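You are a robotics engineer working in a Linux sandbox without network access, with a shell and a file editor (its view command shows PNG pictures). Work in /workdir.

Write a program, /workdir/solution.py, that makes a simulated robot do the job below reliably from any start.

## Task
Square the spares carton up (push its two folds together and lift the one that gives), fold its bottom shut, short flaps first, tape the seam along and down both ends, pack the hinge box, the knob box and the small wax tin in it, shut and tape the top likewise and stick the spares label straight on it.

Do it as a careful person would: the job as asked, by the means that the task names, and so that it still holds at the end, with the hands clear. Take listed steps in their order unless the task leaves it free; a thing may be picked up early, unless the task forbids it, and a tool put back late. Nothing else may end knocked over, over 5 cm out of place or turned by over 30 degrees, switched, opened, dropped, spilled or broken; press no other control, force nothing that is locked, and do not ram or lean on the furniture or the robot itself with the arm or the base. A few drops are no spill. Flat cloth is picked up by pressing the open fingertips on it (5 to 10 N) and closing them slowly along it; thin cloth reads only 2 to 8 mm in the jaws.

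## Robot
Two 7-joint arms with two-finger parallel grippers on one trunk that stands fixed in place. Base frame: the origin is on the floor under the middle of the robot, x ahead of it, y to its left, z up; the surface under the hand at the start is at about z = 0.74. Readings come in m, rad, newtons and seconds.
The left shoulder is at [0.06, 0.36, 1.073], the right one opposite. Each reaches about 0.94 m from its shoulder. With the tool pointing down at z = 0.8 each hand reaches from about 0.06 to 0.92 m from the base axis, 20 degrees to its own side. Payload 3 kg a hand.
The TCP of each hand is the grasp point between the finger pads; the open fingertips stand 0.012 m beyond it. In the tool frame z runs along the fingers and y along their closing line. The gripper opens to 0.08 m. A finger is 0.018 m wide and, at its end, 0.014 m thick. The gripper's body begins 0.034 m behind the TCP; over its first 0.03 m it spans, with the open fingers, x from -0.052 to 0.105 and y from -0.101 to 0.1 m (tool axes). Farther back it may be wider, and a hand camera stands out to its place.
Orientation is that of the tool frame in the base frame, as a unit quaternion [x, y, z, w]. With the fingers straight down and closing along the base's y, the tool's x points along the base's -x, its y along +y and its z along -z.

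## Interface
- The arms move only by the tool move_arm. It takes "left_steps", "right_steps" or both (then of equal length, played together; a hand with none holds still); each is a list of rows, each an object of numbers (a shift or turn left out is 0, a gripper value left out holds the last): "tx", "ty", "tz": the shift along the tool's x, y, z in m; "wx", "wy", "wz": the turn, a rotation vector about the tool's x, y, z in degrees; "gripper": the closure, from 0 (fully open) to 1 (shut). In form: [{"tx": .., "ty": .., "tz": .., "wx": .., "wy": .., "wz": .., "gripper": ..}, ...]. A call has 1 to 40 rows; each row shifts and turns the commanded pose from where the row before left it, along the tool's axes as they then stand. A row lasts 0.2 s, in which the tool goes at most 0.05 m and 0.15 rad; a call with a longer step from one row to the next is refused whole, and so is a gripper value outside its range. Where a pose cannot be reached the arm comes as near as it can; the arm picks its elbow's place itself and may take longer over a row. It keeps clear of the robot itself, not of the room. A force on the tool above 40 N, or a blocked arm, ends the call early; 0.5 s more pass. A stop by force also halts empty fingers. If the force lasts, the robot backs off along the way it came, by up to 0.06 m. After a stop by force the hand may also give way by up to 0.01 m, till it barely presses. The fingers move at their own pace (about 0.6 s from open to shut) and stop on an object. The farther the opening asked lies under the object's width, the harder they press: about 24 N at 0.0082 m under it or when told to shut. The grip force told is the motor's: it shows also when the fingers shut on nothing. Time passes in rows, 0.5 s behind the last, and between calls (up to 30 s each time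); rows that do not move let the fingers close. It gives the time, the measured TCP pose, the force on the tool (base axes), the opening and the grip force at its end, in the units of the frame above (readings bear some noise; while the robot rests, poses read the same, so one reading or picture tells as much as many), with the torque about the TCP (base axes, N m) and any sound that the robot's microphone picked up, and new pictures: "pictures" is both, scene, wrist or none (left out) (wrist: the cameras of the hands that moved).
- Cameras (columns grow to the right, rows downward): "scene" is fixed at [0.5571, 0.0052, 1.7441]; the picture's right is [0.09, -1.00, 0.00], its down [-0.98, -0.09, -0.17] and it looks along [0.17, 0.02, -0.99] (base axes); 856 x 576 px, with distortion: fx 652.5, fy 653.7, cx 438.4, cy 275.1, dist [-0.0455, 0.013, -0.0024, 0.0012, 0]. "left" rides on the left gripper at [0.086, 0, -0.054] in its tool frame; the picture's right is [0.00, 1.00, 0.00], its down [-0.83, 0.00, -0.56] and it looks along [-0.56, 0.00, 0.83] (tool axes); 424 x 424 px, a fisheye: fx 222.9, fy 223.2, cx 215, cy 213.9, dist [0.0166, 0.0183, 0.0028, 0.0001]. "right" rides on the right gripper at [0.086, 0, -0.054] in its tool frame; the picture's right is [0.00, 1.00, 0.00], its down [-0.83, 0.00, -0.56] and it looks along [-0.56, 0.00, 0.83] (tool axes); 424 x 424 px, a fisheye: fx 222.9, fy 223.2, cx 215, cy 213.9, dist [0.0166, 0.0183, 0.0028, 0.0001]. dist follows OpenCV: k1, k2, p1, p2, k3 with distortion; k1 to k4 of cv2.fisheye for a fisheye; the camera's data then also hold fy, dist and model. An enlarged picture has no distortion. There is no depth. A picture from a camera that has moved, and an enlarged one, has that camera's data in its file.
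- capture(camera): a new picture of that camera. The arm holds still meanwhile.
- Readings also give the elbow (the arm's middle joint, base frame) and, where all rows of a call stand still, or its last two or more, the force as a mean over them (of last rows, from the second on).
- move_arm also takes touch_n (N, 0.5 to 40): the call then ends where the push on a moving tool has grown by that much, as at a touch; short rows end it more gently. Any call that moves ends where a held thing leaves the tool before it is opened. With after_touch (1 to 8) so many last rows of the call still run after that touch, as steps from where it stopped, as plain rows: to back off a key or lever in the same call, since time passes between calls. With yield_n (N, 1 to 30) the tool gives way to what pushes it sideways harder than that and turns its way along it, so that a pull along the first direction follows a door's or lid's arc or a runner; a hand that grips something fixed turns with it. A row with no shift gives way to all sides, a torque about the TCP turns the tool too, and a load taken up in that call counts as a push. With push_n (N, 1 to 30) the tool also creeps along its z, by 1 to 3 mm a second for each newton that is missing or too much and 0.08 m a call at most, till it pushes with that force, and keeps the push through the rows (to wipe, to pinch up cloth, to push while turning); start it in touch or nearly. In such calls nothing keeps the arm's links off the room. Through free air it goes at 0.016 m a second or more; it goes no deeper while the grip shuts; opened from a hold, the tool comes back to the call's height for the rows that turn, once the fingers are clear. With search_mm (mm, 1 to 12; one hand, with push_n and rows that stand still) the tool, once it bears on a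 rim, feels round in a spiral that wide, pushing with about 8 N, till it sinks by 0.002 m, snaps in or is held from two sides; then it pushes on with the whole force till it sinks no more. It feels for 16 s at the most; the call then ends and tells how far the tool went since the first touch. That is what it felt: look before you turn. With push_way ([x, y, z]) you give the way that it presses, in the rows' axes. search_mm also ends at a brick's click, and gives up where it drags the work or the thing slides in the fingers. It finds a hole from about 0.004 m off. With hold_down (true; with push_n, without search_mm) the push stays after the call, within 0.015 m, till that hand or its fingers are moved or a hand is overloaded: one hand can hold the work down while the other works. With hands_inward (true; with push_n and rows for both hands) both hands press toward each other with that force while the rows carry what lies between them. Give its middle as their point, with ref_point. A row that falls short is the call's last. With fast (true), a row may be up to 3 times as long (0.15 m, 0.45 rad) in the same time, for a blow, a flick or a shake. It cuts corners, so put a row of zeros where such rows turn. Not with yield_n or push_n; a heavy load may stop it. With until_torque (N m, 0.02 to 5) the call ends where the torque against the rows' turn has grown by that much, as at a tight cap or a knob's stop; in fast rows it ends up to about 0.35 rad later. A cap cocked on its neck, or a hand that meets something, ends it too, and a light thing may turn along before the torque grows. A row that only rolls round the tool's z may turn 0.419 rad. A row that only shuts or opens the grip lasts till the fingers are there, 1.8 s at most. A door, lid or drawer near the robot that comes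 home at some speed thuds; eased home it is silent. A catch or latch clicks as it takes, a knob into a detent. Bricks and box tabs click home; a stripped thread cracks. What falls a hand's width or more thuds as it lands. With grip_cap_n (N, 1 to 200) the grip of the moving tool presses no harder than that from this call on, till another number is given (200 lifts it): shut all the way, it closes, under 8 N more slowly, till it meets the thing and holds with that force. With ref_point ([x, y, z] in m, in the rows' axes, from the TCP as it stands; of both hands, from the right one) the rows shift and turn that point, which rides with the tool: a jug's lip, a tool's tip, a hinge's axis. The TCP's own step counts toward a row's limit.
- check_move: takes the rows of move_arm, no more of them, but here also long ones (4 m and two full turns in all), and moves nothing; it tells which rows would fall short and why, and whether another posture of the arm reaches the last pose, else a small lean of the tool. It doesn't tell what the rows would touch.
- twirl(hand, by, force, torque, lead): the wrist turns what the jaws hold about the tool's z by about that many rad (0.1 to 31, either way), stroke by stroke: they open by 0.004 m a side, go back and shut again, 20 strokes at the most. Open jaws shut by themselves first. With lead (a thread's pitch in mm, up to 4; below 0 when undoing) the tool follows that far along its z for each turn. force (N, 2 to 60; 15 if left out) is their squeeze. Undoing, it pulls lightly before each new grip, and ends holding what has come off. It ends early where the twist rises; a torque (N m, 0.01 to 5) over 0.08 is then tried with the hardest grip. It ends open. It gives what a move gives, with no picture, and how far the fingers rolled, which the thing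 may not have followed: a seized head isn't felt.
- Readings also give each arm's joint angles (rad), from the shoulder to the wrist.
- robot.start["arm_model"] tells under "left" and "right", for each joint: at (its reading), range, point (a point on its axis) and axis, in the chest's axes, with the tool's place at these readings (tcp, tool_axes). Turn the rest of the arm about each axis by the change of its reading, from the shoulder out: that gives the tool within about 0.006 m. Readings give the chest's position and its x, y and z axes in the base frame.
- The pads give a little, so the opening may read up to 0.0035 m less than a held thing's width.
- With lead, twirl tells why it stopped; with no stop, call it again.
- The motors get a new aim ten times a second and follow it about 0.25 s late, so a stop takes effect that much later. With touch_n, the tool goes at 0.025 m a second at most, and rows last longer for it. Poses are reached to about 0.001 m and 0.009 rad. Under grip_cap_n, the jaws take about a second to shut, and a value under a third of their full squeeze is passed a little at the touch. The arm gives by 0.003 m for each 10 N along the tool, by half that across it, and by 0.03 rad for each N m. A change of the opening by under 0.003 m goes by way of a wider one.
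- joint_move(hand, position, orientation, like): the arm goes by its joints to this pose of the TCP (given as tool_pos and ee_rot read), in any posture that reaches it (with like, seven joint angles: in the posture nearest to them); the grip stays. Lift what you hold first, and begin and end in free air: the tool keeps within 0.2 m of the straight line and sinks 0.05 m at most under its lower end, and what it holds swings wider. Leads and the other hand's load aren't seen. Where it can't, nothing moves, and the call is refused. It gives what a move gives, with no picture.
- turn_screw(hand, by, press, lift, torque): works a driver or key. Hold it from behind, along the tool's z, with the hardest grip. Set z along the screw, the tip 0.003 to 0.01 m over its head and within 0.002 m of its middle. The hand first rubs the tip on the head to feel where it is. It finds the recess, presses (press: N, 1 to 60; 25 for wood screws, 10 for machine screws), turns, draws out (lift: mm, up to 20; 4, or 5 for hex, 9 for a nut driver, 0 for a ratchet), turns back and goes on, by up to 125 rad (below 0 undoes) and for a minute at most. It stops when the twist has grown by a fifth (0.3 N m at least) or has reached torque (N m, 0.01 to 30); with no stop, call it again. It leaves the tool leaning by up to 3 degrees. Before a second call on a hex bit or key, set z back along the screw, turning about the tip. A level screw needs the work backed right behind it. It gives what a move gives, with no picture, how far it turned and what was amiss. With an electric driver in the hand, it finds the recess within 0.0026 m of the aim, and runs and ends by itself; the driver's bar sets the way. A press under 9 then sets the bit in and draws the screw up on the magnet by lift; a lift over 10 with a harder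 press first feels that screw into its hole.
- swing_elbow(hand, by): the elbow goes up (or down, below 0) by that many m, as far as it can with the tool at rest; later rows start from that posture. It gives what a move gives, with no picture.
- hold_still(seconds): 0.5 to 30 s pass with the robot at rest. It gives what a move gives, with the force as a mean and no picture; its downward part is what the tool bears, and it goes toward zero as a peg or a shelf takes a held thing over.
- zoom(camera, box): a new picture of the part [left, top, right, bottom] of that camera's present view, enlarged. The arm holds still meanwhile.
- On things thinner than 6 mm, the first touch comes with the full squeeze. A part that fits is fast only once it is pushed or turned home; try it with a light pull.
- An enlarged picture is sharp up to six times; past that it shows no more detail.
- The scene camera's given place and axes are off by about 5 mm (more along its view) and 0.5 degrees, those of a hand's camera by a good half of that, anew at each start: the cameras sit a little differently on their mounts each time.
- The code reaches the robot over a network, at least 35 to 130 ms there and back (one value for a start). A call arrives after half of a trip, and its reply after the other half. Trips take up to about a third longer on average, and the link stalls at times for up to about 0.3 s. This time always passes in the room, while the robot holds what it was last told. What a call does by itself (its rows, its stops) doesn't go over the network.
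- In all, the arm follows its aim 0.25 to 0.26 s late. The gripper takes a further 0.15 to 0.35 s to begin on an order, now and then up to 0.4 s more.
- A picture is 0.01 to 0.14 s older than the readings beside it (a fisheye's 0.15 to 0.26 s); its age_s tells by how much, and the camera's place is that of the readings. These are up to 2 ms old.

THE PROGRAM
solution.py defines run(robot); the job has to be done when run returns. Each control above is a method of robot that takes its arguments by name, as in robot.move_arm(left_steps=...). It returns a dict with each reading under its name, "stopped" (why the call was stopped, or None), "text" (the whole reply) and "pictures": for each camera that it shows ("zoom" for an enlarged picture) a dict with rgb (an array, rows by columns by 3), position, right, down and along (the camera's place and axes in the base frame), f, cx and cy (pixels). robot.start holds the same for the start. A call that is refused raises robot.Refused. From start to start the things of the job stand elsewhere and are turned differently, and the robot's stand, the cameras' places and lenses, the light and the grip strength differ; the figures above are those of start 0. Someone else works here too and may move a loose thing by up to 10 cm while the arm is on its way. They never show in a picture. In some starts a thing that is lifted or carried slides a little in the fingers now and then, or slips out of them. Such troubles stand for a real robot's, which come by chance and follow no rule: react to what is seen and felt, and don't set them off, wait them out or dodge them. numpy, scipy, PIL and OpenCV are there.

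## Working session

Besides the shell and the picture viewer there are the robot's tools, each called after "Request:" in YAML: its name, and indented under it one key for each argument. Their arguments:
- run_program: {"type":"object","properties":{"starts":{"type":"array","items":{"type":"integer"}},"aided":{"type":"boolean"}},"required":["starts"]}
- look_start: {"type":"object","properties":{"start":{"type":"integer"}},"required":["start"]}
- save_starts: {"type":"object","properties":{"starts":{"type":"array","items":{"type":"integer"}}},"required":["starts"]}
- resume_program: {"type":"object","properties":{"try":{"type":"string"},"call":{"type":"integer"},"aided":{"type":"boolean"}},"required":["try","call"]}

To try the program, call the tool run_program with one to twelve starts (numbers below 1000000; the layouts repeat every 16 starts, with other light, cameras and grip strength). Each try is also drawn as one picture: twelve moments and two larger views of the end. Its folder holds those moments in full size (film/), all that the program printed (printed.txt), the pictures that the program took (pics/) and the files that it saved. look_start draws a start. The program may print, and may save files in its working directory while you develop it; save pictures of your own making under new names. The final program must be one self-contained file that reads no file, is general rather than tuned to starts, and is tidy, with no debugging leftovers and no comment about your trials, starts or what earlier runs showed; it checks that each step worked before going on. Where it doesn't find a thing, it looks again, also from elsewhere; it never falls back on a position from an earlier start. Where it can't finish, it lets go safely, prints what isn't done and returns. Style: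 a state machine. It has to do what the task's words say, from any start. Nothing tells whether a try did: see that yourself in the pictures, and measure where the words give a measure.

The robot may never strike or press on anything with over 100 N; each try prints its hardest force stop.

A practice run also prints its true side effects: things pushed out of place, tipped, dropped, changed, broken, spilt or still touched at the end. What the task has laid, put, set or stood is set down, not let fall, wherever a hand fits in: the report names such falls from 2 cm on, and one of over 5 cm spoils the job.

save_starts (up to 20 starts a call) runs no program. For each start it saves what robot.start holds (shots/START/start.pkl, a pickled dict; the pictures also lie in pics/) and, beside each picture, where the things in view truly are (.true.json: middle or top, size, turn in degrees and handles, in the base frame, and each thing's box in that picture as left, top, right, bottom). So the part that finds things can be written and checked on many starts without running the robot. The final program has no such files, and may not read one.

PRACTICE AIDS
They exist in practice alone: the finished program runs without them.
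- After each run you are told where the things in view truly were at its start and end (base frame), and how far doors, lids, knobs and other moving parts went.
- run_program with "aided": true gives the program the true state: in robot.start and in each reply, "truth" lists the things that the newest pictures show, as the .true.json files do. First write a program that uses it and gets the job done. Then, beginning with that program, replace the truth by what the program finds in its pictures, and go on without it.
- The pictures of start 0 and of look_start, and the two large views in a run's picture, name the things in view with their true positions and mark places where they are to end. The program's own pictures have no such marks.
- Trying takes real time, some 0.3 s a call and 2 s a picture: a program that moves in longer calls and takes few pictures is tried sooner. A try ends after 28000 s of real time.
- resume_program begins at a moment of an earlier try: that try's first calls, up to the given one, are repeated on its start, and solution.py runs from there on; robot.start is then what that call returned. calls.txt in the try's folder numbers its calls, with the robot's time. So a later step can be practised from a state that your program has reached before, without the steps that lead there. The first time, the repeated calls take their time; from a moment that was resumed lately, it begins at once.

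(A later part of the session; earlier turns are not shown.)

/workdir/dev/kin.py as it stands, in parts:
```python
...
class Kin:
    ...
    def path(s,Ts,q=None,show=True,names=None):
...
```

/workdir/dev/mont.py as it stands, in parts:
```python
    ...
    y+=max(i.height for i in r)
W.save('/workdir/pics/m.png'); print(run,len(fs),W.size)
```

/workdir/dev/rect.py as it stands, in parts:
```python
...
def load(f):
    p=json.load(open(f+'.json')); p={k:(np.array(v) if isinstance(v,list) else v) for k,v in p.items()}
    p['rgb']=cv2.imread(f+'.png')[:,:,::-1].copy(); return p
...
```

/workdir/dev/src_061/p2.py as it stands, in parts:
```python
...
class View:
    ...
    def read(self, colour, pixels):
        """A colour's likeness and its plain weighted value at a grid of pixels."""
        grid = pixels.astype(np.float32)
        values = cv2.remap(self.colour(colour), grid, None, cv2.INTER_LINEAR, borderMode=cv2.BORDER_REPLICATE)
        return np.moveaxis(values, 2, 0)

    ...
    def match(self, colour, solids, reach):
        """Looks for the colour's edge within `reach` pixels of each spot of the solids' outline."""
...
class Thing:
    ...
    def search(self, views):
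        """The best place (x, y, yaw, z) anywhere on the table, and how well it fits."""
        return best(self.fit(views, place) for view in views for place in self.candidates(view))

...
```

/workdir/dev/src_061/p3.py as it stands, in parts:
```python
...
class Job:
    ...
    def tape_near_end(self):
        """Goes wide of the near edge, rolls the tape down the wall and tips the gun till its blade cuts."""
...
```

```bash
cd /workdir && cat > /tmp/a.py <<'E'
import sys,glob,pickle,re,numpy as np
np.set_printoptions(precision=2,suppress=True,linewidth=200)
for d in ('059_start305','059_start303','058_start273','058_start256','051_start293'):
    d='/workdir/runs/'+d
    J={n:r for n,t,r in pickle.load(open(d+'/joints.pkl','rb'))}; L=open(d+'/log.txt').read()
    n=int(re.search(r'STATE turn_over after call (\d+)',L)[1]); print(d[-12:])
    for k in range(n,n+8):
        l=re.search(rf'\n  {k} t.*',L)[0]
        print('  ',k,np.array(J[k]['left_joint angles']),np.array(J[k]['right_joint angles']),' '.join(re.findall(r'f\[[^\]]*\]',l)))
s=pickle.load(open('/workdir/shots/1/start.pkl','rb'))
print([j['range'] for j in s['arm_model']['left']['joints']] if 'joints' in s['arm_model']['left'] else s['arm_model']['left'].keys())
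E
python3 /tmp/a.py; cat dev/kin.py; sed -n 260,273p src/p3.py; sed -n 865,921p src/p3.py
```

```text
059_start305
   164 [ 0.24 -0.22  0.17  2.17  0.42  0.84 -0.86] [ 0.04 -0.32  0.15  2.24  0.49  0.95 -1.09] 
   165 [-0.07  0.64  0.43  1.92  1.12  0.7  -2.23] [-0.19  0.57  0.34  1.98  1.08  0.85 -2.32] f[ 0.2  0.  -0.4] f[-0.4 -0.5  0.1]
   166 [-0.03  0.66  0.44  1.89  1.11  0.68 -2.2 ] [-0.16  0.57  0.35  1.98  1.09  0.82 -2.29] f[0.5 9.2 0.2] f[-0.7 -9.1  1.6]
   167 [-0.04  0.59  0.44  1.91  1.09  0.7  -2.15] [-0.17  0.51  0.35  2.    1.07  0.85 -2.25] f[-0.6  9.   0.4] f[-0.3 -8.9  0. ]
   168 [-0.3   0.75  0.6   1.88  1.47  1.15 -2.54] [-0.42  0.67  0.49  1.94  1.38  1.33 -2.53] f[-1.6  8.  -0.4] f[ 0.5 -9.1  0.8]
   169 [-0.27  0.73  0.56  1.88  1.5   1.18  0.6 ] [-0.34  0.65  0.39  1.94  1.42  1.38  0.6 ] f[ 0.5  8.4 -0.6] f[-0.9 -8.2 -0.6]
   170 [-0.09  0.73  0.43  1.86  1.33  0.85  0.7 ] [-0.18  0.66  0.3   1.94  1.27  1.03  0.65] f[1.2 8.4 0.2] f[-0.5 -7.3 -1.3]
   171 [-0.08  0.81  0.43  1.83  1.34  0.84  0.66] [-0.17  0.73  0.3   1.9   1.27  1.02  0.61] f[-0.2  2.   1.1] f[-1.3 -1.   0.7]
059_start303
   149 [ 0.12 -0.23  0.28  2.17  0.45  0.86 -0.88] [-0.02 -0.33  0.22  2.25  0.52  0.95 -1.1 ] 
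   150 [-0.16  0.65  0.55  1.95  1.08  0.64 -2.21] [-0.24  0.58  0.41  1.99  1.02  0.83 -2.29] f[-0.6 -0.2 -0.2] f[ 0.2 -0.5 -0.7]
   151 [-0.13  0.67  0.55  1.92  1.07  0.61 -2.19] [-0.22  0.6   0.43  1.98  1.03  0.81 -2.28] f[-2.7  8.6  2.9] f[ 1.6 -7.9 -1.5]
   152 [-0.13  0.61  0.55  1.94  1.06  0.63 -2.14] [-0.23  0.53  0.43  1.99  1.02  0.84 -2.23] f[-0.2  8.9 -0.9] f[-0.1 -9.2  0.5]
   153 [-0.44  0.8   0.76  1.91  1.41  1.05 -2.56] [-0.46  0.7   0.54  1.92  1.33  1.32 -2.51] f[ 0.3  6.5 -1. ] f[-1.1 -7.8 -1.1]
   154 [-0.37  0.76  0.67  1.91  1.47  1.11  0.58] [-0.36  0.67  0.43  1.92  1.39  1.38  0.62] f[-0.4  6.2 -0.4] f[ 0.2 -6.8 -0.5]
   155 [-0.17  0.76  0.53  1.89  1.31  0.79  0.69] [-0.2   0.68  0.33  1.92  1.24  1.03  0.67] f[-0.2  6.4  0.4] f[-0.2 -8.6 -0.9]
   156 [-0.16  0.81  0.52  1.85  1.31  0.79  0.66] [-0.19  0.74  0.32  1.89  1.24  1.02  0.64] f[0.1 0.8 0. ] f[ 0.3 -1.  -0.4]
058_start273
   205 [ 0.06 -0.17  0.09  2.18  0.02  1.13 -0.73] [-0.   -0.19 -0.04  2.21 -0.    1.12 -0.91] f[-0.3  0.4  0.2]
   206 [-0.14  0.7   0.5   1.86  0.98  0.72 -2.19] [-0.09  0.53  0.25  2.03  1.19  0.83 -2.35] f[0.3 0.7 0.3] f[ 0.1 -0.3  0.4]
   207 [-0.11  0.7   0.51  1.85  0.98  0.69 -2.15] [-0.06  0.54  0.27  2.02  1.2   0.81 -2.33] f[ 5.  10.8  0.2] f[ -4.2 -10.6   0.6]
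   208 [-0.12  0.63  0.52  1.87  0.97  0.72 -2.11] [-0.07  0.48  0.27  2.04  1.18  0.83 -2.28] f[ 5.1 10.7  0.8] f[ -4.9 -11.1  -0.5]
   209 [-0.39  0.82  0.7   1.83  1.33  1.12 -2.48] [-0.32  0.62  0.38  1.99  1.49  1.36 -2.57] f[ 3.7  8.  -2.1] f[-3.3 -8.7  0.7]
   210 [-0.29  0.77  0.57  1.82  1.4   1.21  0.65] [-0.3   0.61  0.36  2.    1.51  1.36  0.57] f[-1.3  9.4 -0.3] f[  1.7 -10.1  -0.2]
   211 [-0.11  0.77  0.45  1.8   1.22  0.91  0.75] [-0.14  0.63  0.27  1.98  1.37  1.    0.63] f[-1.5  8.7  0.2] f[ 2.6 -7.8 -0.2]
   212 [-0.1   0.83  0.43  1.78  1.23  0.89  0.71] [-0.13  0.7   0.27  1.96  1.38  0.98  0.58] f[-0.6  0.1 -1. ] f[ 1.1 -1.5 -1.7]
058_start256
   173 [ 0.12 -0.18 -0.24  2.2  -0.04  1.12 -0.97] [ 0.02 -0.14  0.21  2.15  0.03  1.12 -0.66] f[-0.2  0.4 -0.3]
   174 [ 0.06  0.56  0.1   1.96  1.18  0.94 -2.34] [-0.18  0.65  0.54  1.95  1.06  0.65 -2.21] f[-0.1 -0.5 -1.5] f[-0.5 -0.8  0.4]
   175 [ 0.08  0.56  0.12  1.95  1.2   0.9  -2.33] [-0.16  0.67  0.55  1.93  1.06  0.63 -2.2 ] f[ 1.8  9.3 -0.9] f[-2.5 -9.6  1.3]
   176 [ 0.07  0.5   0.12  1.97  1.18  0.92 -2.29] [-0.17  0.6   0.56  1.95  1.04  0.66 -2.14] f[ 2.6 10.3  0.1] f[ -3.1 -10.2  -0.6]
   177 [-0.18  0.64  0.25  1.91  1.49  1.44 -2.53] [-0.44  0.78  0.72  1.92  1.41  1.09 -2.54] f[ 3.7  8.7 -0.6] f[-2.6 -8.6 -0.2]
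   178 [-0.15  0.64  0.21  1.91  1.5   1.46  0.6 ] [-0.37  0.73  0.63  1.92  1.46  1.14  0.58] f[-1.9 10.  -0.7] f[ 0.8 -9.7 -1.8]
   179 [0.01 0.66 0.13 1.9  1.35 1.11 0.65] [-0.18  0.73  0.51  1.9   1.31  0.82  0.69] f[-1.   9.9  1. ] f[ 1.8 -8.5 -0.9]
   180 [0.   0.73 0.13 1.87 1.36 1.1  0.61] [-0.17  0.81  0.49  1.86  1.31  0.81  0.65] f[-0.8  1.4  0.7] f[ 0.  -0.4  0.6]
051_start293
   161 [ 0.3  -0.27  0.04  2.22  0.41  0.86 -0.91] [ 0.09 -0.29  0.2   2.22  0.48  0.91 -1.  ] 
   162 [ 0.01  0.6   0.26  1.92  1.13  0.84 -2.28] [-0.15  0.58  0.4   2.    1.14  0.76 -2.3 ] f[-0.6  0.1  0.3] f[-0.2 -0.9  0.2]
   163 [ 0.03  0.6   0.28  1.92  1.16  0.8  -2.26] [-0.13  0.59  0.41  1.99  1.14  0.73 -2.28] f[2.3 7.1 0.3] f[-1.5 -7.1  0.6]
   164 [ 0.02  0.54  0.28  1.93  1.14  0.83 -2.21] [-0.13  0.52  0.41  2.    1.12  0.76 -2.23] f[2.3 8.  0. ] f[-2.6 -7.3  0.1]
   165 [-0.21  0.68  0.39  1.89  1.49  1.33 -2.53] [-0.38  0.67  0.53  1.96  1.46  1.26 -2.55] f[ 2.6  7.8 -1.9] f[-3.3 -7.9  0.3]
   166 [-0.19  0.68  0.37  1.89  1.49  1.35  0.61] [-0.33  0.66  0.48  1.97  1.49  1.28  0.57] f[-1.   6.7 -0.4] f[ 0.7 -7.  -0.1]
   167 [-0.03  0.69  0.27  1.88  1.34  1.    0.68] [-0.16  0.67  0.38  1.95  1.34  0.94  0.65] f[ 0.8  6.4 -1. ] f[-0.5 -7.6 -0.3]
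   168 [-0.03  0.76  0.27  1.84  1.34  0.99  0.64] [-0.15  0.74  0.37  1.91  1.34  0.92  0.61] f[ 0.6  0.6 -0.6] f[-0.6 -1.4 -0.2]
dict_keys(['at', 'range', 'point', 'axis', 'slides', 'tcp', 'tool_axes'])
import pickle,numpy as np
from lib import *
_st=pickle.load(open('/workdir/shots/0/start.pkl','rb'))
def K(a): return np.array([[0,-a[2],a[1]],[a[2],0,-a[0]],[-a[1],a[0],0]])
class Kin:
    def __init__(s,h,st=_st):
        m=st['arm_model'][h]; s.at=np.array(m['at']); s.lo,s.hi=np.array(m['range']).T
        s.P=np.array(m['point'])+st['chest position']; s.A=np.array([unit(a) for a in m['axis']])
        s.T=pose(np.array(m['tcp'])+st['chest position'],Rot.from_matrix(np.array(m['tool_axes']).T).as_matrix())
        s.K=[K(a) for a in s.A]; s.K2=[k@k for k in s.K]
    def fk(s,q):
        R=np.eye(3); t=np.zeros(3); P=[];A=[]
        for i in range(7):
            P.append(R@s.P[i]+t); A.append(R@s.A[i]); d=q[i]-s.at[i]
            Ri=np.eye(3)+np.sin(d)*s.K[i]+(1-np.cos(d))*s.K2[i]
            t=t+R@(s.P[i]-Ri@s.P[i]); R=R@Ri
        return pose(t,R)@s.T,np.array(P),np.array(A)
    def ik(s,T,q,it=60,null=.25):
        q=np.array(q,float); mid=(s.lo+s.hi)/2; half=(s.hi-s.lo)/2
        for i in range(it):
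            F,P,A=s.fk(q); e=np.r_[T[:3,3]-F[:3,3],.3*rv(T[:3,:3]@F[:3,:3].T)]
            J=np.vstack([np.cross(A,F[:3,3]-P).T,.3*A.T]); Ji=J.T@inv(J@J.T+1e-4*np.eye(6))
            g=-((q-mid)/half)**5*null*(i<it-6)
            dq=Ji@e+(np.eye(7)-Ji@J)@g; dq*=min(1,.3/(np.abs(dq).max()+1e-9)); q=np.clip(q+dq,s.lo,s.hi)
        return q,np.linalg.norm(e)
    def margin(s,q): return np.minimum(q-s.lo,s.hi-q)
    def path(s,Ts,q=None,show=True,names=None):
        q=s.at if q is None else q; prev=s.fk(q)[0]; worst=9; err=0
        for k,T in enumerate(Ts):
            n=int(nsteps(prev,T,.05,.2))+1; em=0
            for j in range(n): q,e=s.ik(blend(prev,T,(j+1)/n),q,14); em=max(em,e)
            q,e=s.ik(T,q,25); prev=T; m=s.margin(q); worst=min(worst,m.min()); err=max(err,e)
            if show: print(names[k] if names else k,T[:3,3].round(2),'q',q.round(2),'m%.2f j%d e%.3f/%.3f'%(m.min(),m.argmin()+1,e,em),'elbow',s.fk(q)[1][3].round(2))
        return q,worst,err
    def look_inside(self):
        """Looks down into the open carton. Returns how far along the seam each item that is seen there lies."""
        frame, seen = self.carton.frame, {}
        views = self.views(left=in_carton(self.carton, 0, 0.21, 0))
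        for item in ITEMS:
            place, score = best(item.fit(views, [*spot[:2], self.carton.yaw + 90, spot[2]])
                                for spot in carry(frame, block(np.linspace(-0.084, 0.084, 13), [-0.025], [2 * BOARD])))
            if score > 0.6 and self.carton.is_under([*place[:2], 0]):
                seen[item] = carry(np.linalg.inv(frame), [*place[:2], 0])[0]
        self.unpacked = [item for item in self.unpacked if item not in seen]
        return seen

    # Handling loose things.

    def pack(self):
        """Puts the next item in: the hinge box toward the near end, the knob box in the middle and the tin on that."""
        item, carton, arms = self.unpacked[0], self.carton, self.arms
        x, roll, lowest = (0, 24, 0.049) if item is HINGES else (0.003, 0, 0.039)
        self.stand_by("right")
        self.pick_up("left", item, lambda place: self.grasp_for("left", item, place, 10), item.size[1])
        over = [in_carton(carton, x, height, roll) for height in (0.26, 0.2)]
        arms.move(left=[aloft(arms.at("left"), TABLE + 0.26), *over], step=0.03)
        arms.feel("left", in_carton(carton, x, lowest, roll), 4)
        if arms.at("left")[2, 3] > TABLE + 0.092:
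            raise Setback(f"the {item.name} does not go in")
        self.release("left")
        self.unpacked.remove(item)
        self.leave_carton()
        return self.make_room

    def leave_carton(self):
        """Draws the hand out. A carton that comes up with it is levered off by a finger on what lies inside."""
        arms, deep = self.arms, self.arms.at("left")
        arms.move(left=raised(deep, 0.025), step=0.02)
        if arms.force("left")[2] < -1.5:
            arms.move(left=[deep, in_carton(self.carton, 0, 0.046, 0)], step=0.008, turn=0.06)
        arms.move(left=in_carton(self.carton, 0, 0.21, 0), step=0.02)

    def make_room(self):
        """Pushes the hinge box to the carton's near end, so that the middle is free for what is still to come."""
        for _ in range(4):
            seen = self.look_inside()
            if self.unpacked[:1] != [KNOBS] or seen.get(HINGES, 0) < -0.07:
                break
            self.shove()
        self.inspect()
        if self.unpacked:
            return self.pack
        self.tick_off("pack the carton")
        return self.turn_crosswise

    def shove(self):
        """Lowers the shut fingers into the middle of the carton and opens them, which pushes a box to the near end.

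        Where they come down on the box itself, they drag it that way by its lid, which makes room for the next try.
        """
        arms = self.arms

        def swung(share, height):
            return in_carton(self.carton, -0.005 * share, height, 5 * share)

        arms.move(left=swung(-1, 0.07), step=0.02, width=0)
        if arms.feel("left", swung(-1, 0.04), 3):
            arms.push("left", -Z, 5)
            arms.move(left=swung(1, arms.aim["left"][2, 3] - TABLE), step=0.004, turn=0.04)
        else:
            arms.move(left=swung(0, 0.039), step=0.008)
            arms.grip("left", OPEN)
            arms.grip("left", 0.05)
        self.leave_carton()
```

```bash
cd /workdir && cat > dev/ins.py <<'E'
# ins.py RUN: last look inside and last look at the finished carton, for each start
import sys,glob,os,cv2,numpy as np
ims=[]
for d in sorted(glob.glob(f'/workdir/runs/{sys.argv[1]}_*')):
    fs=sorted(glob.glob(d+'/pics/*_left.png')); one=[f for f in fs if not os.path.exists(f.replace('left','right'))]
    a=cv2.imread(one[-1])[40:300,62:362]; b=cv2.resize(cv2.imread(fs[-1].replace('left','right'))[35:191,125:305],(300,260),interpolation=cv2.INTER_CUBIC)
    im=np.hstack([a,b]); cv2.putText(im,d[-3:],(4,18),0,.6,(0,255,255),2); ims.append(im)
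ims+=[0*ims[0]]*(-len(ims)%3)
cv2.imwrite('/workdir/pics/m.png',np.vstack([np.hstack(ims[i:i+3]) for i in range(0,len(ims),3)]))
E
python3 dev/ins.py 061; python3 -c "
import pickle;print(pickle.load(open('/workdir/shots/1/start.pkl','rb'))['arm_model']['left']['range'])"
```

```text
[[-2.86234, 2.86234], [-1.72788, 1.72788], [-2.86234, 2.86234], [0.10472, 3.03687], [-2.86234, 2.86234], [-0.57596, 3.12414], [-3.64774, 2.07694]]
```

View /workdir/pics/m.png

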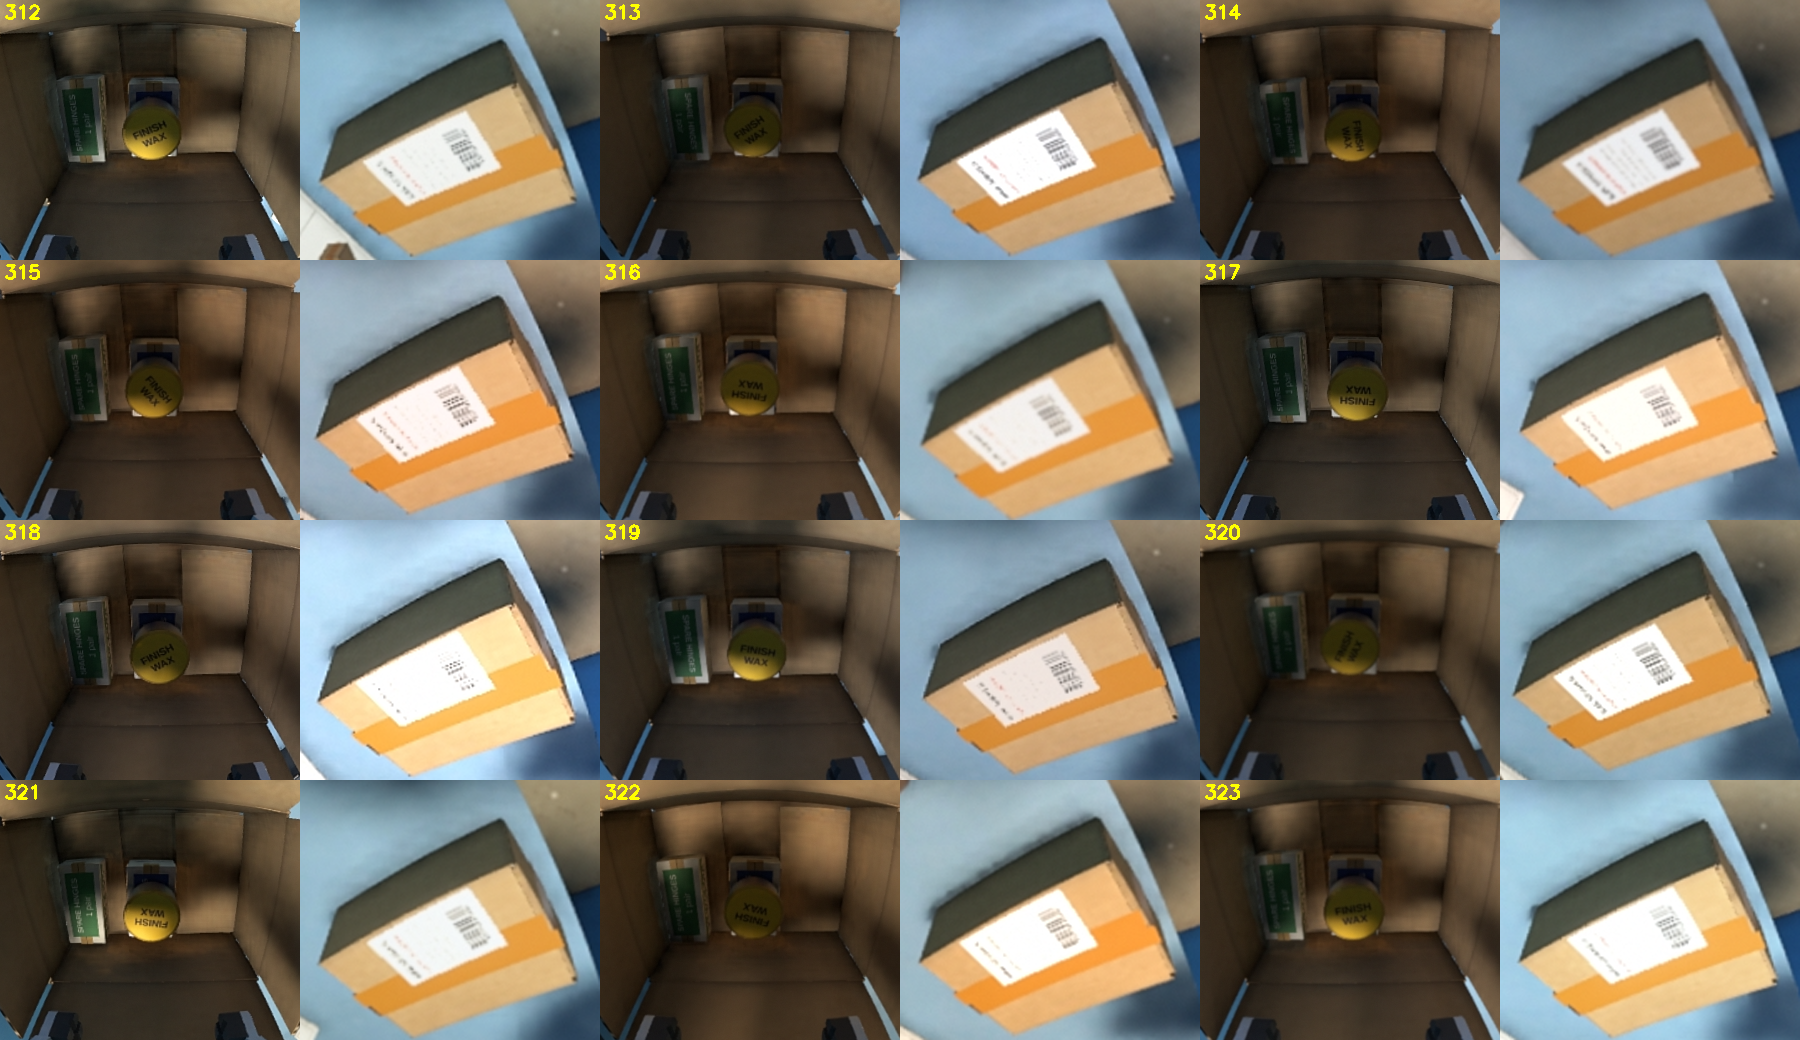

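```bash
cd /workdir && grep -ho "blocked[^;]*" runs/*/log.txt runs/*/printed.txt | sort | uniq -c; grep -H "blocked" runs/0[3-6]*/printed.txt | cut -c1-170 | tail -20; for r in runs/058* runs/059*; do echo -n "${r:5} g=$(grep -o ' g[0-9][0-9]$' $r/log.txt | sort | uniq -c | sort -rn | head -1 | awk '{print $2}') cuts:"; python3 - $r <<'E'
import sys,re
L=open(sys.argv[1]+'/log.txt').read()
for m in re.finditer(r'STATE tape_near_end.*?(?=STATE)',L,re.S):
    ls=[l for l in m[0].split('\n') if re.match(r'  \d+ t\d+ tape_near_end',l)]
    print(' |',len(ls),' '.join(re.search(r'f\[ *(\S+)',l)[1] for l in ls),'w',re.search(r' w([\d.]+)',ls[-1])[1] if ls else '',end='')
print()
E
done
```

```text
     32 blocked
      1 blocked (forearm on somethi [right joints allow a turn about the tool's z of: [1.92, -4.887]] [the right forearm leant on something, up to 31 N: ] [stops so far: 2] [stopped in row 2 (right hand): the arm was blocked (forearm on something outside)
      1 blocked (forearm on somethi [right joints allow a turn about the tool's z of: [1.92, -4.887]] [the right forearm leant on something, up to 43 N: ] [hardest press of base, trunk or arm so far: 39 N] [stops so far: 4] [stopped in row 2 (right hand): the arm was blocked (forearm on something outside)
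      1 blocked (forearm on something out the left forearm leant on something, up to 46 N=
     16 blocked (forearm on something outside)
      1 blocked (hand on something  [right joints allow a turn about the tool's z of: [1.92, -4.887]] [the right forearm leant on something, up to 29 N: ] [stops so far: 3] [stopped in row 2 (right hand): the arm was blocked (hand on something outside)
      1 blocked (hand on something outsid the left wrist leant on something, up to 53 N= hardest press of base, trunk or arm so far=48 N
      3 blocked (hand on something outside)
runs/030_start9/printed.txt:tape_seam: the arm stopped in row 9 (right hand): the arm was blocked; the commanded pose is now the measured one
runs/030_start9/printed.txt:while letting go: the arm stopped in row 2 (right hand): the arm was blocked (forearm on something outside); the commanded pose is now the mea
runs/030_start9/printed.txt:tape_seam: the arm stopped in row 2 (right hand): the arm was blocked (hand on something outside); the commanded pose is now the measured one
runs/030_start9/printed.txt:while letting go: the arm stopped in row 2 (right hand): the arm was blocked (forearm on something outside); the commanded pose is now the mea
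runs/036_start200/printed.txt:tape_seam: the arm stopped in row 15 (left hand): the arm was blocked; the commanded pose is now the measured one
runs/036_start200/printed.txt:while letting go: the arm stopped in row 2 (left hand): the arm was blocked (forearm on something outside); the commanded pose is now the me
runs/036_start200/printed.txt:take_stock: the arm stopped in row 2 (left hand): the arm was blocked; the commanded pose is now the measured one
runs/036_start200/printed.txt:while letting go: the arm stopped in row 2 (left hand): the arm was blocked; the commanded pose is now the measured one
runs/036_start200/printed.txt:take_stock: the arm stopped in row 2 (left hand): the arm was blocked; the commanded pose is now the measured one
runs/036_start200/printed.txt:while letting go: the arm stopped in row 3 (left hand): the arm was blocked; the commanded pose is now the measured one
runs/036_start200/printed.txt:take_stock: the arm stopped in row 2 (left hand): the arm was blocked; the commanded pose is now the measured one
runs/036_start200/printed.txt:while letting go: the arm stopped in row 3 (left hand): the arm was blocked; the commanded pose is now the measured one
runs/036_start200/printed.txt:take_stock: the arm stopped in row 2 (left hand): the arm was blocked; the commanded pose is now the measured one
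runs/036_start200/printed.txt:while letting go: the arm stopped in row 3 (left hand): the arm was blocked; the commanded pose is now the measured one
runs/036_start205/printed.txt:pack: the arm stopped in row 6 (left hand): the arm was blocked (forearm on something outside); the commanded pose is now the measured one
runs/036_start205/printed.txt:pack: the arm stopped in row 7 (left hand): the arm was blocked (forearm on something outside); the commanded pose is now the measured one
runs/036_start205/printed.txt:pack: the arm stopped in row 6 (left hand): the arm was blocked (forearm on something outside); the commanded pose is now the measured one
runs/036_start205/printed.txt:pack: the arm stopped in row 6 (left hand): the arm was blocked (forearm on something outside); the commanded pose is now the measured one
runs/061_start321/printed.txt:turn_over: the arm stopped in row 9 (left hand): the arm was blocked (hand on something outside); the commanded pose is now the measured one
runs/061_start321/printed.txt:while letting go: the arm stopped in row 2 (left hand): the arm was blocked; the commanded pose is now the measured one
058_start256 g=g20 cuts: | 3 -1.1 -0.1 -1.1 w 22.8 | 1 -0.4 w 22.7
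058_start273 g=g21 cuts: | 2 -0.9 0.9 w 22.7 | 1 -0.2 w 22.6
058_start285 g=g39 cuts: | 2 -3.1 -5.7 w 22.1
058_start287 g=g22 cuts: | 2 -2.7 -1.6 w 22.4 | 2 -1.2 -3.7 w 22.7
058_start288 g=g22 cuts: | 2 0.3 -2.9 w 22.6 | 2 -1.8 -2.6 w 22.1
058_start293 g=g23 cuts: | 2 -1.3 -3.1 w 22.3 | 2 -2.5 -2.9 w 22.7
058_start294 g=g26 cuts: | 2 -2.8 -4.3 w 22.4 | 1 -2.6 w 22.5
058_start295 g=g23 cuts: | 2 -1.9 -2.4 w 22.4 | 2 -1. -4.1 w 22.3
058_start296 g=g45 cuts: | 2 -3.8 -5.3 w 21.9 | 2 -4.1 -6.4 w 21.9
058_start297 g=g29 cuts: | 2 -1.8 -4.5 w 22.1 | 2 -3.8 -4.4 w 22.0
058_start298 g=g25 cuts: | 2 -1.5 -4. w 22.4 | 2 -2.7 -4.5 w 22.2
058_start299 g=g14 cuts:
059_start300 g=g33 cuts: | 2 -2.3 -5.3 w 21.9
059_start301 g=g44 cuts:
059_start302 g=g27 cuts: | 2 -3.1 -4.3 w 21.9 | 2 -2.7 -4.2 w 22.4
059_start303 g=g36 cuts: | 2 -3.5 -3.8 w 22.0 | 2 -2.5 -5.8 w 21.8
059_start304 g=g40 cuts: | 2 -2.2 -4.2 w 21.7 | 2 -3.2 -6.3 w 21.6
059_start305 g=g43 cuts: | 2 -2.5 -4.3 w 22.0 | 2 -3.7 -3.8 w 21.6
059_start306 g=g43 cuts: | 2 -3.5 -5.1 w 21.8 | 2 -4.1 -4.9 w 21.7
059_start307 g=g34 cuts: | 2 -4.3 -3.7 w 22.0 | 2 -3.6 -5.1 w 22.1
059_start308 g=g33 cuts: | 2 -3.7 -3.4 w 21.8 | 2 -4. -5. w 22.2
059_start309 g=g40 cuts: | 2 -3.8 -4. w 21.8 | 2 -4.7 -5.2 w 22.0
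059_start310 g=g38 cuts: | 2 -3.1 -5. w 21.9 | 2 -4.1 -7.6 w 21.9
059_start311 g=g36 cuts: | 2 -2.6 -6.1 w 22.1 | 2 -3. -3.8 w 21.8
```

```bash
cd /workdir && grep -h "JM" runs/059_start310/log.txt runs/059_start305/log.txt | cut -c1-170 | head -30; cat > dev/em.py <<'E'
# em.py GLOB: the farthest each elbow goes out, by state
import sys,glob,pickle,re,numpy as np,collections
S=collections.defaultdict(lambda:[[],[]])
for d in sorted(glob.glob('/workdir/runs/'+sys.argv[1])):
    try: J={n:r for n,t,r in pickle.load(open(d+'/joints.pkl','rb'))}
    except Exception: continue
    B=collections.defaultdict(lambda:[0,0])
    for l in open(d+'/log.txt'):
        if l.startswith('STATE'): st=l.split()[1]
        elif m:=re.match(r'  (\d+) t',l):
            r=J[int(m[1])]; B[st]=[max(B[st][0],r['left_elbow'][1]),max(B[st][1],-r['right_elbow'][1])]
    for k,v in B.items():
        for i in (0,1): S[k][i].append((round(v[i],2),d.split('start')[1]))
for k,v in S.items(): print(f'{k:18}',*(f"{h} med {np.median([x[0] for x in w]):.2f} max {max(w)[0]:.2f}({max(w)[1]})" for h,w in zip('LR',v)))
E
python3 dev/em.py '05[89]*'; python3 - <<'E'
import pickle,re
for d,h in (('030_start9','right'),('036_start200','left')):
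    try: J={n:r for n,t,r in pickle.load(open(f'/workdir/runs/{d}/joints.pkl','rb'))}
    except Exception as e: print(e); continue
    n=int(re.search(r'\n  (\d+) t[^\n]*blocked',open(f'/workdir/runs/{d}/log.txt').read())[1]); print(d,J[n][h+'_elbow'],J[n][h+'_joint angles'])
E
```

```text
  53 t126 lift_elbow:243<stand_by:1035<stand_up:1124 JM [ 0.  -0.2  0.   2.2 -0.1  1.1 -0.8] -> [ 0.  -0.2 -0.   2.2 -0.   1.1 -0.9]
  61 t146 lift_elbow:243<inspect:837<stand_up:1134 JM [ 0.4  0.2  0.   2.1  0.1  0.8 -0.7] -> [ 0.4 -0.2  0.   2.1  0.4  0.8 -0.8]
  75 t185 lift_elbow:243<inspect:837<swivel:1179 JM [ 0.3 -0.3  0.   2.2  0.5  0.9 -1. ] -> [ 0.3 -0.3  0.1  2.2  0.4  0.9 -0.9]
  140 t373 lift_elbow:243<inspect:837<check_tape:1417 JM [-0.  -0.6  0.   2.2  0.9  1.2 -1.3] -> [-0.1 -0.3  0.4  2.2  0.6  0.9 -1. ]
  141 t374 lift_elbow:243<inspect:837<check_tape:1417 JM [ 0.3 -0.3  0.   2.2  0.5  0.9 -1. ] -> [ 0.2 -0.3  0.1  2.2  0.4  0.9 -0.9]
  200 t521 lift_elbow:243<inspect:837<make_room:1480 JM [ 0.3 -0.3  0.   2.3  0.6  0.8 -1.1] -> [ 0.3 -0.2  0.1  2.3  0.5  0.8 -1. ]
  247 t630 lift_elbow:243<inspect:837<swivel:1179 JM [ 0.4 -0.2  0.   2.3  0.3  0.7 -0.8] -> [ 0.5 -0.2 -0.1  2.3  0.4  0.7 -0.9]
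  320 t842 lift_elbow:243<inspect:837<check_tape:1417 JM [ 0.2  0.4  0.   2.3 -0.1  0.7 -0.6] -> [ 0.3 -0.2  0.   2.3  0.5  0.7 -1. ]
  321 t843 lift_elbow:243<inspect:837<check_tape:1417 JM [ 0.3 -0.2  0.   2.3  0.6  0.8 -1.1] -> [ 0.3 -0.2  0.1  2.3  0.5  0.7 -1. ]
  346 t905 lift_elbow:243<stand_by:1035<press_label:1559 JM [ 0.3 -0.4  0.   2.2 -0.4  1.2 -0.5] -> [ 0.4 -0.2 -0.2  2.2 -0.   1.1 -0.7]
  365 t941 lift_elbow:243<inspect:837<press_label:1565 JM [ 0.4 -0.2  0.   2.3  0.3  0.7 -0.9] -> [ 0.4 -0.2 -0.1  2.3  0.4  0.7 -1. ]
  20 t48 lift_elbow:243<stand_by:1035<clear_space:1017 JM [ 0.1 -0.2  0.   2.2  0.1  1.1 -0.8] -> [ 0.1 -0.2  0.1  2.2  0.   1.1 -0.7]
  43 t98 lift_elbow:243<stand_by:1035<clear_space:1017 JM [ 0.2 -0.2  0.   2.2 -0.   1.1 -0.7] -> [ 0.2 -0.2 -0.   2.2 -0.   1.1 -0.7]
  63 t142 lift_elbow:243<look_at_flat:1044<place_flat:1058 JM [ 0.5  0.2  0.   2.  -0.   0.8  0.5] -> [ 0.5  0.2 -0.   2.  -0.1  0.8  0.6]
  85 t198 lift_elbow:243<inspect:837<stand_up:1134 JM [ 0.2  0.3  0.   2.2  0.1  0.8 -0.8] -> [ 0.2 -0.2  0.   2.2  0.4  0.9 -1. ]
  99 t237 lift_elbow:243<inspect:837<swivel:1179 JM [ 0.2 -0.3  0.   2.2  0.5  1.  -1.1] -> [ 0.1 -0.3  0.1  2.2  0.4  0.9 -1. ]
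  164 t411 lift_elbow:243<inspect:837<check_tape:1417 JM [ 0.3 -0.3  0.   2.1  0.6  0.9 -1. ] -> [ 0.2 -0.2  0.2  2.2  0.4  0.8 -0.9]
  181 t456 lift_elbow:243<inspect:837<spread_back_flap:1200 JM [ 0.4 -0.2  0.   2.3  0.5  0.7 -0.9] -> [ 0.4 -0.2  0.1  2.3  0.4  0.7 -0.9]
  240 t592 lift_elbow:243<inspect:837<make_room:1480 JM [ 0.4 -0.2  0.   2.3  0.3  0.7 -0.8] -> [ 0.5 -0.2 -0.   2.3  0.4  0.7 -0.9]
  249 t615 lift_elbow:243<inspect:837<swivel:1179 JM [ 0.3 -0.3  0.   2.4  0.3  0.7 -1. ] -> [ 0.3 -0.3 -0.1  2.4  0.5  0.8 -1.1]
  322 t819 lift_elbow:243<inspect:837<check_tape:1417 JM [ 0.4  0.3  0.   2.3  0.   0.6 -0.6] -> [ 0.4 -0.2 -0.   2.3  0.4  0.7 -0.9]
  323 t820 lift_elbow:243<inspect:837<check_tape:1417 JM [ 0.2 -0.3  0.   2.3  0.6  0.8 -1.2] -> [ 0.2 -0.3  0.1  2.3  0.5  0.8 -1.1]
  348 t880 lift_elbow:243<stand_by:1035<press_label:1559 JM [ 0.  -0.3  0.   2.2 -0.2  1.1 -0.8] -> [ 0.1 -0.2 -0.2  2.2 -0.   1.1 -0.9]
  367 t917 lift_elbow:243<inspect:837<press_label:1565 JM [ 0.4 -0.2  0.   2.3  0.5  0.7 -0.9] -> [ 0.4 -0.2  0.1  2.3  0.4  0.7 -0.9]
survey             L med 0.35 max 0.38(306) R med 0.35 max 0.38(305)
clear_space        L med 0.40 max 0.49(300) R med 0.35 max 0.36(309)
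place_flat         L med 0.32 max 0.34(306) R med 0.31 max 0.36(305)
square_up          L med 0.38 max 0.42(306) R med 0.41 max 0.44(303)
stand_up           L med 0.37 max 0.39(310) R med 0.43 max 0.51(293)
fold_short_flaps   L med 0.36 max 0.39(306) R med 0.36 max 0.40(300)
turn_lengthwise    L med 0.37 max 0.38(306) R med 0.36 max 0.38(298)
spread_back_flap   L med 0.36 max 0.37(297) R med 0.36 max 0.39(287)
fold_front_flap    L med 0.35 max 0.36(311) R med 0.35 max 0.37(309)
fold_back_flap     L med 0.35 max 0.36(311) R med 0.35 max 0.37(309)
hold_shut          L med 0.29 max 0.32(288) R med 0.35 max 0.38(287)
fetch_gun          L med 0.28 max 0.31(306) R med 0.38 max 0.44(305)
tape_far_end       L med 0.28 max 0.31(306) R med 0.31 max 0.35(307)
tape_seam          L med 0.45 max 0.48(306) R med 0.34 max 0.36(287)
tape_near_end      L med 0.45 max 0.48(306) R med 0.33 max 0.36(287)
check_tape         L med 0.47 max 0.50(309) R med 0.40 max 0.46(305)
turn_over          L med 0.43 max 0.47(293) R med 0.41 max 0.44(296)
pack               L med 0.38 max 0.43(304) R med 0.36 max 0.38(298)
make_room          L med 0.36 max 0.38(298) R med 0.36 max 0.38(298)
turn_crosswise     L med 0.36 max 0.38(308) R med 0.37 max 0.40(305)
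fetch_label        L med 0.37 max 0.37(311) R med 0.36 max 0.40(273)
stick_label        L med 0.37 max 0.37(311) R med 0.34 max 0.39(305)
press_label        L med 0.36 max 0.39(310) R med 0.41 max 0.46(310)
take_stock         L med 0.36 max 0.39(306) R med 0.36 max 0.41(287)
return_gun         L med 0.36 max 0.37(285) R med 0.39 max 0.41(287)
find_unpacked      L med 0.36 max 0.37(298) R med 0.36 max 0.38(298)
[Errno 2] No such file or directory: '/workdir/runs/030_start9/joints.pkl'
036_start200 [0.3188, 0.4926, 1.2168] [-0.73, 1.004, 1.182, 2.135, -0.684, 0.344, -0.709]
```

```bash
cd /workdir && cat > dev/e2.py <<'E'
# e2.py GLOB: left elbow while taping
import sys,glob,pickle,re,numpy as np
for d in sorted(glob.glob('/workdir/runs/'+sys.argv[1]),key=lambda d:int(d.split('start')[1])%16):
    try: J={n:r for n,t,r in pickle.load(open(d+'/joints.pkl','rb'))}; L=open(d+'/log.txt').read()
    except Exception: continue
    o=f"{d[-12:]} L{int(d.split('start')[1])%16:<2}"
    for m in re.finditer(r'STATE hold_shut after call (\d+)(?:(?!STATE hold_shut).)*?STATE tape_near_end after call (\d+).*?STATE check_tape after call (\d+).*?STATE \w+ after call (\d+)',L,re.S):
        a,b,c,e=map(int,m.groups()); k=max(range(c,e),key=lambda k:J[k]['left_elbow'][1])
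        o+=f" | y{J[b]['left_tool_pos'][1]-.07:5.2f} j3 {J[a]['left_joint angles'][2]:5.2f} beside {J[b]['left_elbow'][1]:.3f} max {J[k]['left_elbow'][1]:.3f} z{J[k]['left_elbow'][2]:.2f} @{k-c}"
    print(o, 'LEANT' if 'leant' in L else '')
E
python3 dev/e2.py '05[189]*'; grep -l leant runs/0[4-6]*/log.txt; cd dev; python3 - <<'E'
import json,glob
for n in range(16):
    T={t['name']:t for f in glob.glob(f'/workdir/shots/{n}/pics/*.true.json') for t in json.load(open(f))['things']}
    print(n,{k:[round(x,2) for x in t['centre'][:2]] for k,t in T.items() if 'carton' not in k and k not in('hinge box','knob box','small wax tin','spares label')})
E
```

```text
058_start288 L0  | y 0.04 j3  0.21 beside 0.438 max 0.438 z1.30 @0 | y 0.04 j3  0.08 beside 0.478 max 0.498 z1.29 @2 
058_start256 L0  | y 0.03 j3  0.22 beside 0.441 max 0.441 z1.30 @0 | y 0.03 j3  0.06 beside 0.467 max 0.481 z1.30 @3 
059_start304 L0  | y 0.04 j3  0.05 beside 0.388 max 0.388 z1.33 @0 | y 0.03 j3  0.08 beside 0.479 max 0.499 z1.29 @2 
051_start288 L0  | y 0.03 j3  0.20 beside 0.431 max 0.429 z1.31 @0 | y 0.04 j3  0.10 beside 0.476 max 0.494 z1.29 @2 
058_start273 L1  | y-0.06 j3  0.09 beside 0.366 max 0.376 z1.34 @2 | y-0.06 j3  0.07 beside 0.404 max 0.431 z1.29 @2 
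051_start273 L1  
059_start305 L1  | y-0.06 j3  0.01 beside 0.350 max 0.360 z1.35 @2 | y-0.06 j3  0.10 beside 0.407 max 0.435 z1.29 @3 LEANT
051_start290 L2  | y 0.06 j3 -0.04 beside 0.372 max 0.372 z1.33 @0 | y 0.06 j3  0.12 beside 0.489 max 0.502 z1.29 @2 
059_start306 L2  | y 0.05 j3  0.06 beside 0.390 max 0.390 z1.33 @0 | y 0.05 j3  0.05 beside 0.477 max 0.494 z1.30 @3 
051_start275 L3  | y-0.06 j3  0.03 beside 0.355 max 0.365 z1.35 @2 | y-0.06 j3  0.02 beside 0.395 max 0.418 z1.30 @6 
059_start307 L3  | y-0.06 j3  0.04 beside 0.354 max 0.365 z1.35 @2 | y-0.06 j3  0.07 beside 0.406 max 0.433 z1.29 @2 
051_start276 L4  | y-0.01 j3  0.20 beside 0.414 max 0.414 z1.30 @0 | y-0.01 j3  0.21 beside 0.461 max 0.493 z1.27 @2 
059_start308 L4  | y-0.01 j3  0.06 beside 0.374 max 0.376 z1.31 @0 | y-0.00 j3  0.22 beside 0.466 max 0.489 z1.27 @2 
059_start309 L5  | y-0.01 j3  0.10 beside 0.386 max 0.386 z1.31 @0 | y-0.01 j3  0.22 beside 0.464 max 0.495 z1.27 @2 
051_start293 L5  | y-0.02 j3  0.23 beside 0.423 max 0.445 z1.38 @9 | y-0.02 j3 -0.06 beside 0.408 max 0.421 z1.31 @2 
058_start293 L5  | y-0.02 j3  0.16 beside 0.403 max 0.403 z1.30 @0 | y-0.01 j3  0.08 beside 0.441 max 0.467 z1.29 @6 
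051_start278 L6  | y-0.01 j3  0.21 beside 0.416 max 0.417 z1.34 @2 | y-0.01 j3  0.23 beside 0.468 max 0.499 z1.27 @3 
059_start310 L6  | y-0.01 j3  0.19 beside 0.412 max 0.417 z1.30 @0 | y-0.01 j3  0.16 beside 0.451 max 0.479 z1.28 @2 
058_start294 L6  | y-0.01 j3  0.15 beside 0.405 max 0.404 z1.30 @1 | y-0.01 j3  0.17 beside 0.458 max 0.489 z1.28 @2 
058_start295 L7  | y 0.01 j3  0.21 beside 0.434 max 0.436 z1.34 @2 | y 0.01 j3  0.04 beside 0.444 max 0.463 z1.30 @2 
059_start311 L7  | y 0.02 j3  0.16 beside 0.415 max 0.413 z1.31 @0 | y 0.02 j3  0.04 beside 0.455 max 0.475 z1.30 @2 
058_start296 L8  | y-0.06 j3  0.00 beside 0.349 max 0.355 z1.35 @2 | y-0.06 j3  0.05 beside 0.405 max 0.427 z1.29 @2 
051_start281 L9  | y 0.00 j3  0.21 beside 0.420 max 0.424 z1.34 @3 | y-0.00 j3  0.24 beside 0.469 max 0.498 z1.26 @7 
058_start297 L9  | y-0.01 j3  0.15 beside 0.403 max 0.406 z1.35 @2 | y-0.00 j3  0.20 beside 0.465 max 0.492 z1.28 @2 
058_start298 L10 | y-0.06 j3  0.01 beside 0.351 max 0.361 z1.35 @2 | y-0.06 j3  0.02 beside 0.391 max 0.416 z1.30 @2 
051_start282 L10 | y-0.05 j3 -0.03 beside 0.346 max 0.354 z1.36 @2 | y-0.06 j3  0.05 beside 0.404 max 0.428 z1.30 @2 
058_start299 L11 
051_start284 L12 | y-0.01 j3  0.02 beside 0.367 max 0.367 z1.32 @0 | y-0.00 j3  0.23 beside 0.467 max 0.498 z1.27 @2 
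059_start300 L12 | y-0.02 j3  0.09 beside 0.385 max 0.390 z1.31 @0 
051_start285 L13 | y-0.06 j3  0.04 beside 0.353 max 0.364 z1.35 @3 
059_start301 L13 
058_start285 L13 | y-0.06 j3  0.03 beside 0.358 max 0.363 z1.35 @2 
059_start302 L14 | y 0.02 j3  0.15 beside 0.415 max 0.413 z1.31 @0 | y 0.03 j3  0.10 beside 0.472 max 0.493 z1.29 @3 
059_start303 L15 | y-0.06 j3  0.12 beside 0.374 max 0.382 z1.35 @2 | y-0.06 j3  0.09 beside 0.405 max 0.434 z1.29 @2 
051_start287 L15 
058_start287 L15 | y-0.07 j3  0.06 beside 0.357 max 0.366 z1.35 @2 | y-0.05 j3 -0.03 beside 0.392 max 0.413 z1.31 @2 
runs/059_start305/log.txt
0 {'red tape gun': [0.64, -0.33], 'label feeder': [0.85, -0.28]}
1 {'red tape gun': [0.67, -0.54]}
2 {'red tape gun': [0.65, -0.32], 'label feeder': [0.81, -0.24]}
3 {'red tape gun': [0.64, -0.47], 'label feeder': [0.84, -0.4]}
4 {'red tape gun': [0.7, -0.39]}
5 {'red tape gun': [0.65, -0.37], 'label feeder': [0.86, -0.27]}
6 {'red tape gun': [0.75, -0.38]}
7 {'red tape gun': [0.61, -0.34], 'label feeder': [0.85, -0.27]}
8 {'red tape gun': [0.71, -0.57]}
9 {'red tape gun': [0.64, -0.37], 'label feeder': [0.84, -0.3]}
10 {'red tape gun': [0.62, -0.5], 'label feeder': [0.81, -0.41]}
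11 {'red tape gun': [0.64, -0.47], 'label feeder': [0.84, -0.4]}
12 {'red tape gun': [0.64, -0.37], 'label feeder': [0.84, -0.3]}
13 {'red tape gun': [0.66, -0.48]}
14 {'red tape gun': [0.71, -0.32], 'label feeder': [0.91, -0.27]}
15 {'red tape gun': [0.73, -0.52], 'label feeder': [0.9, -0.36]}
```

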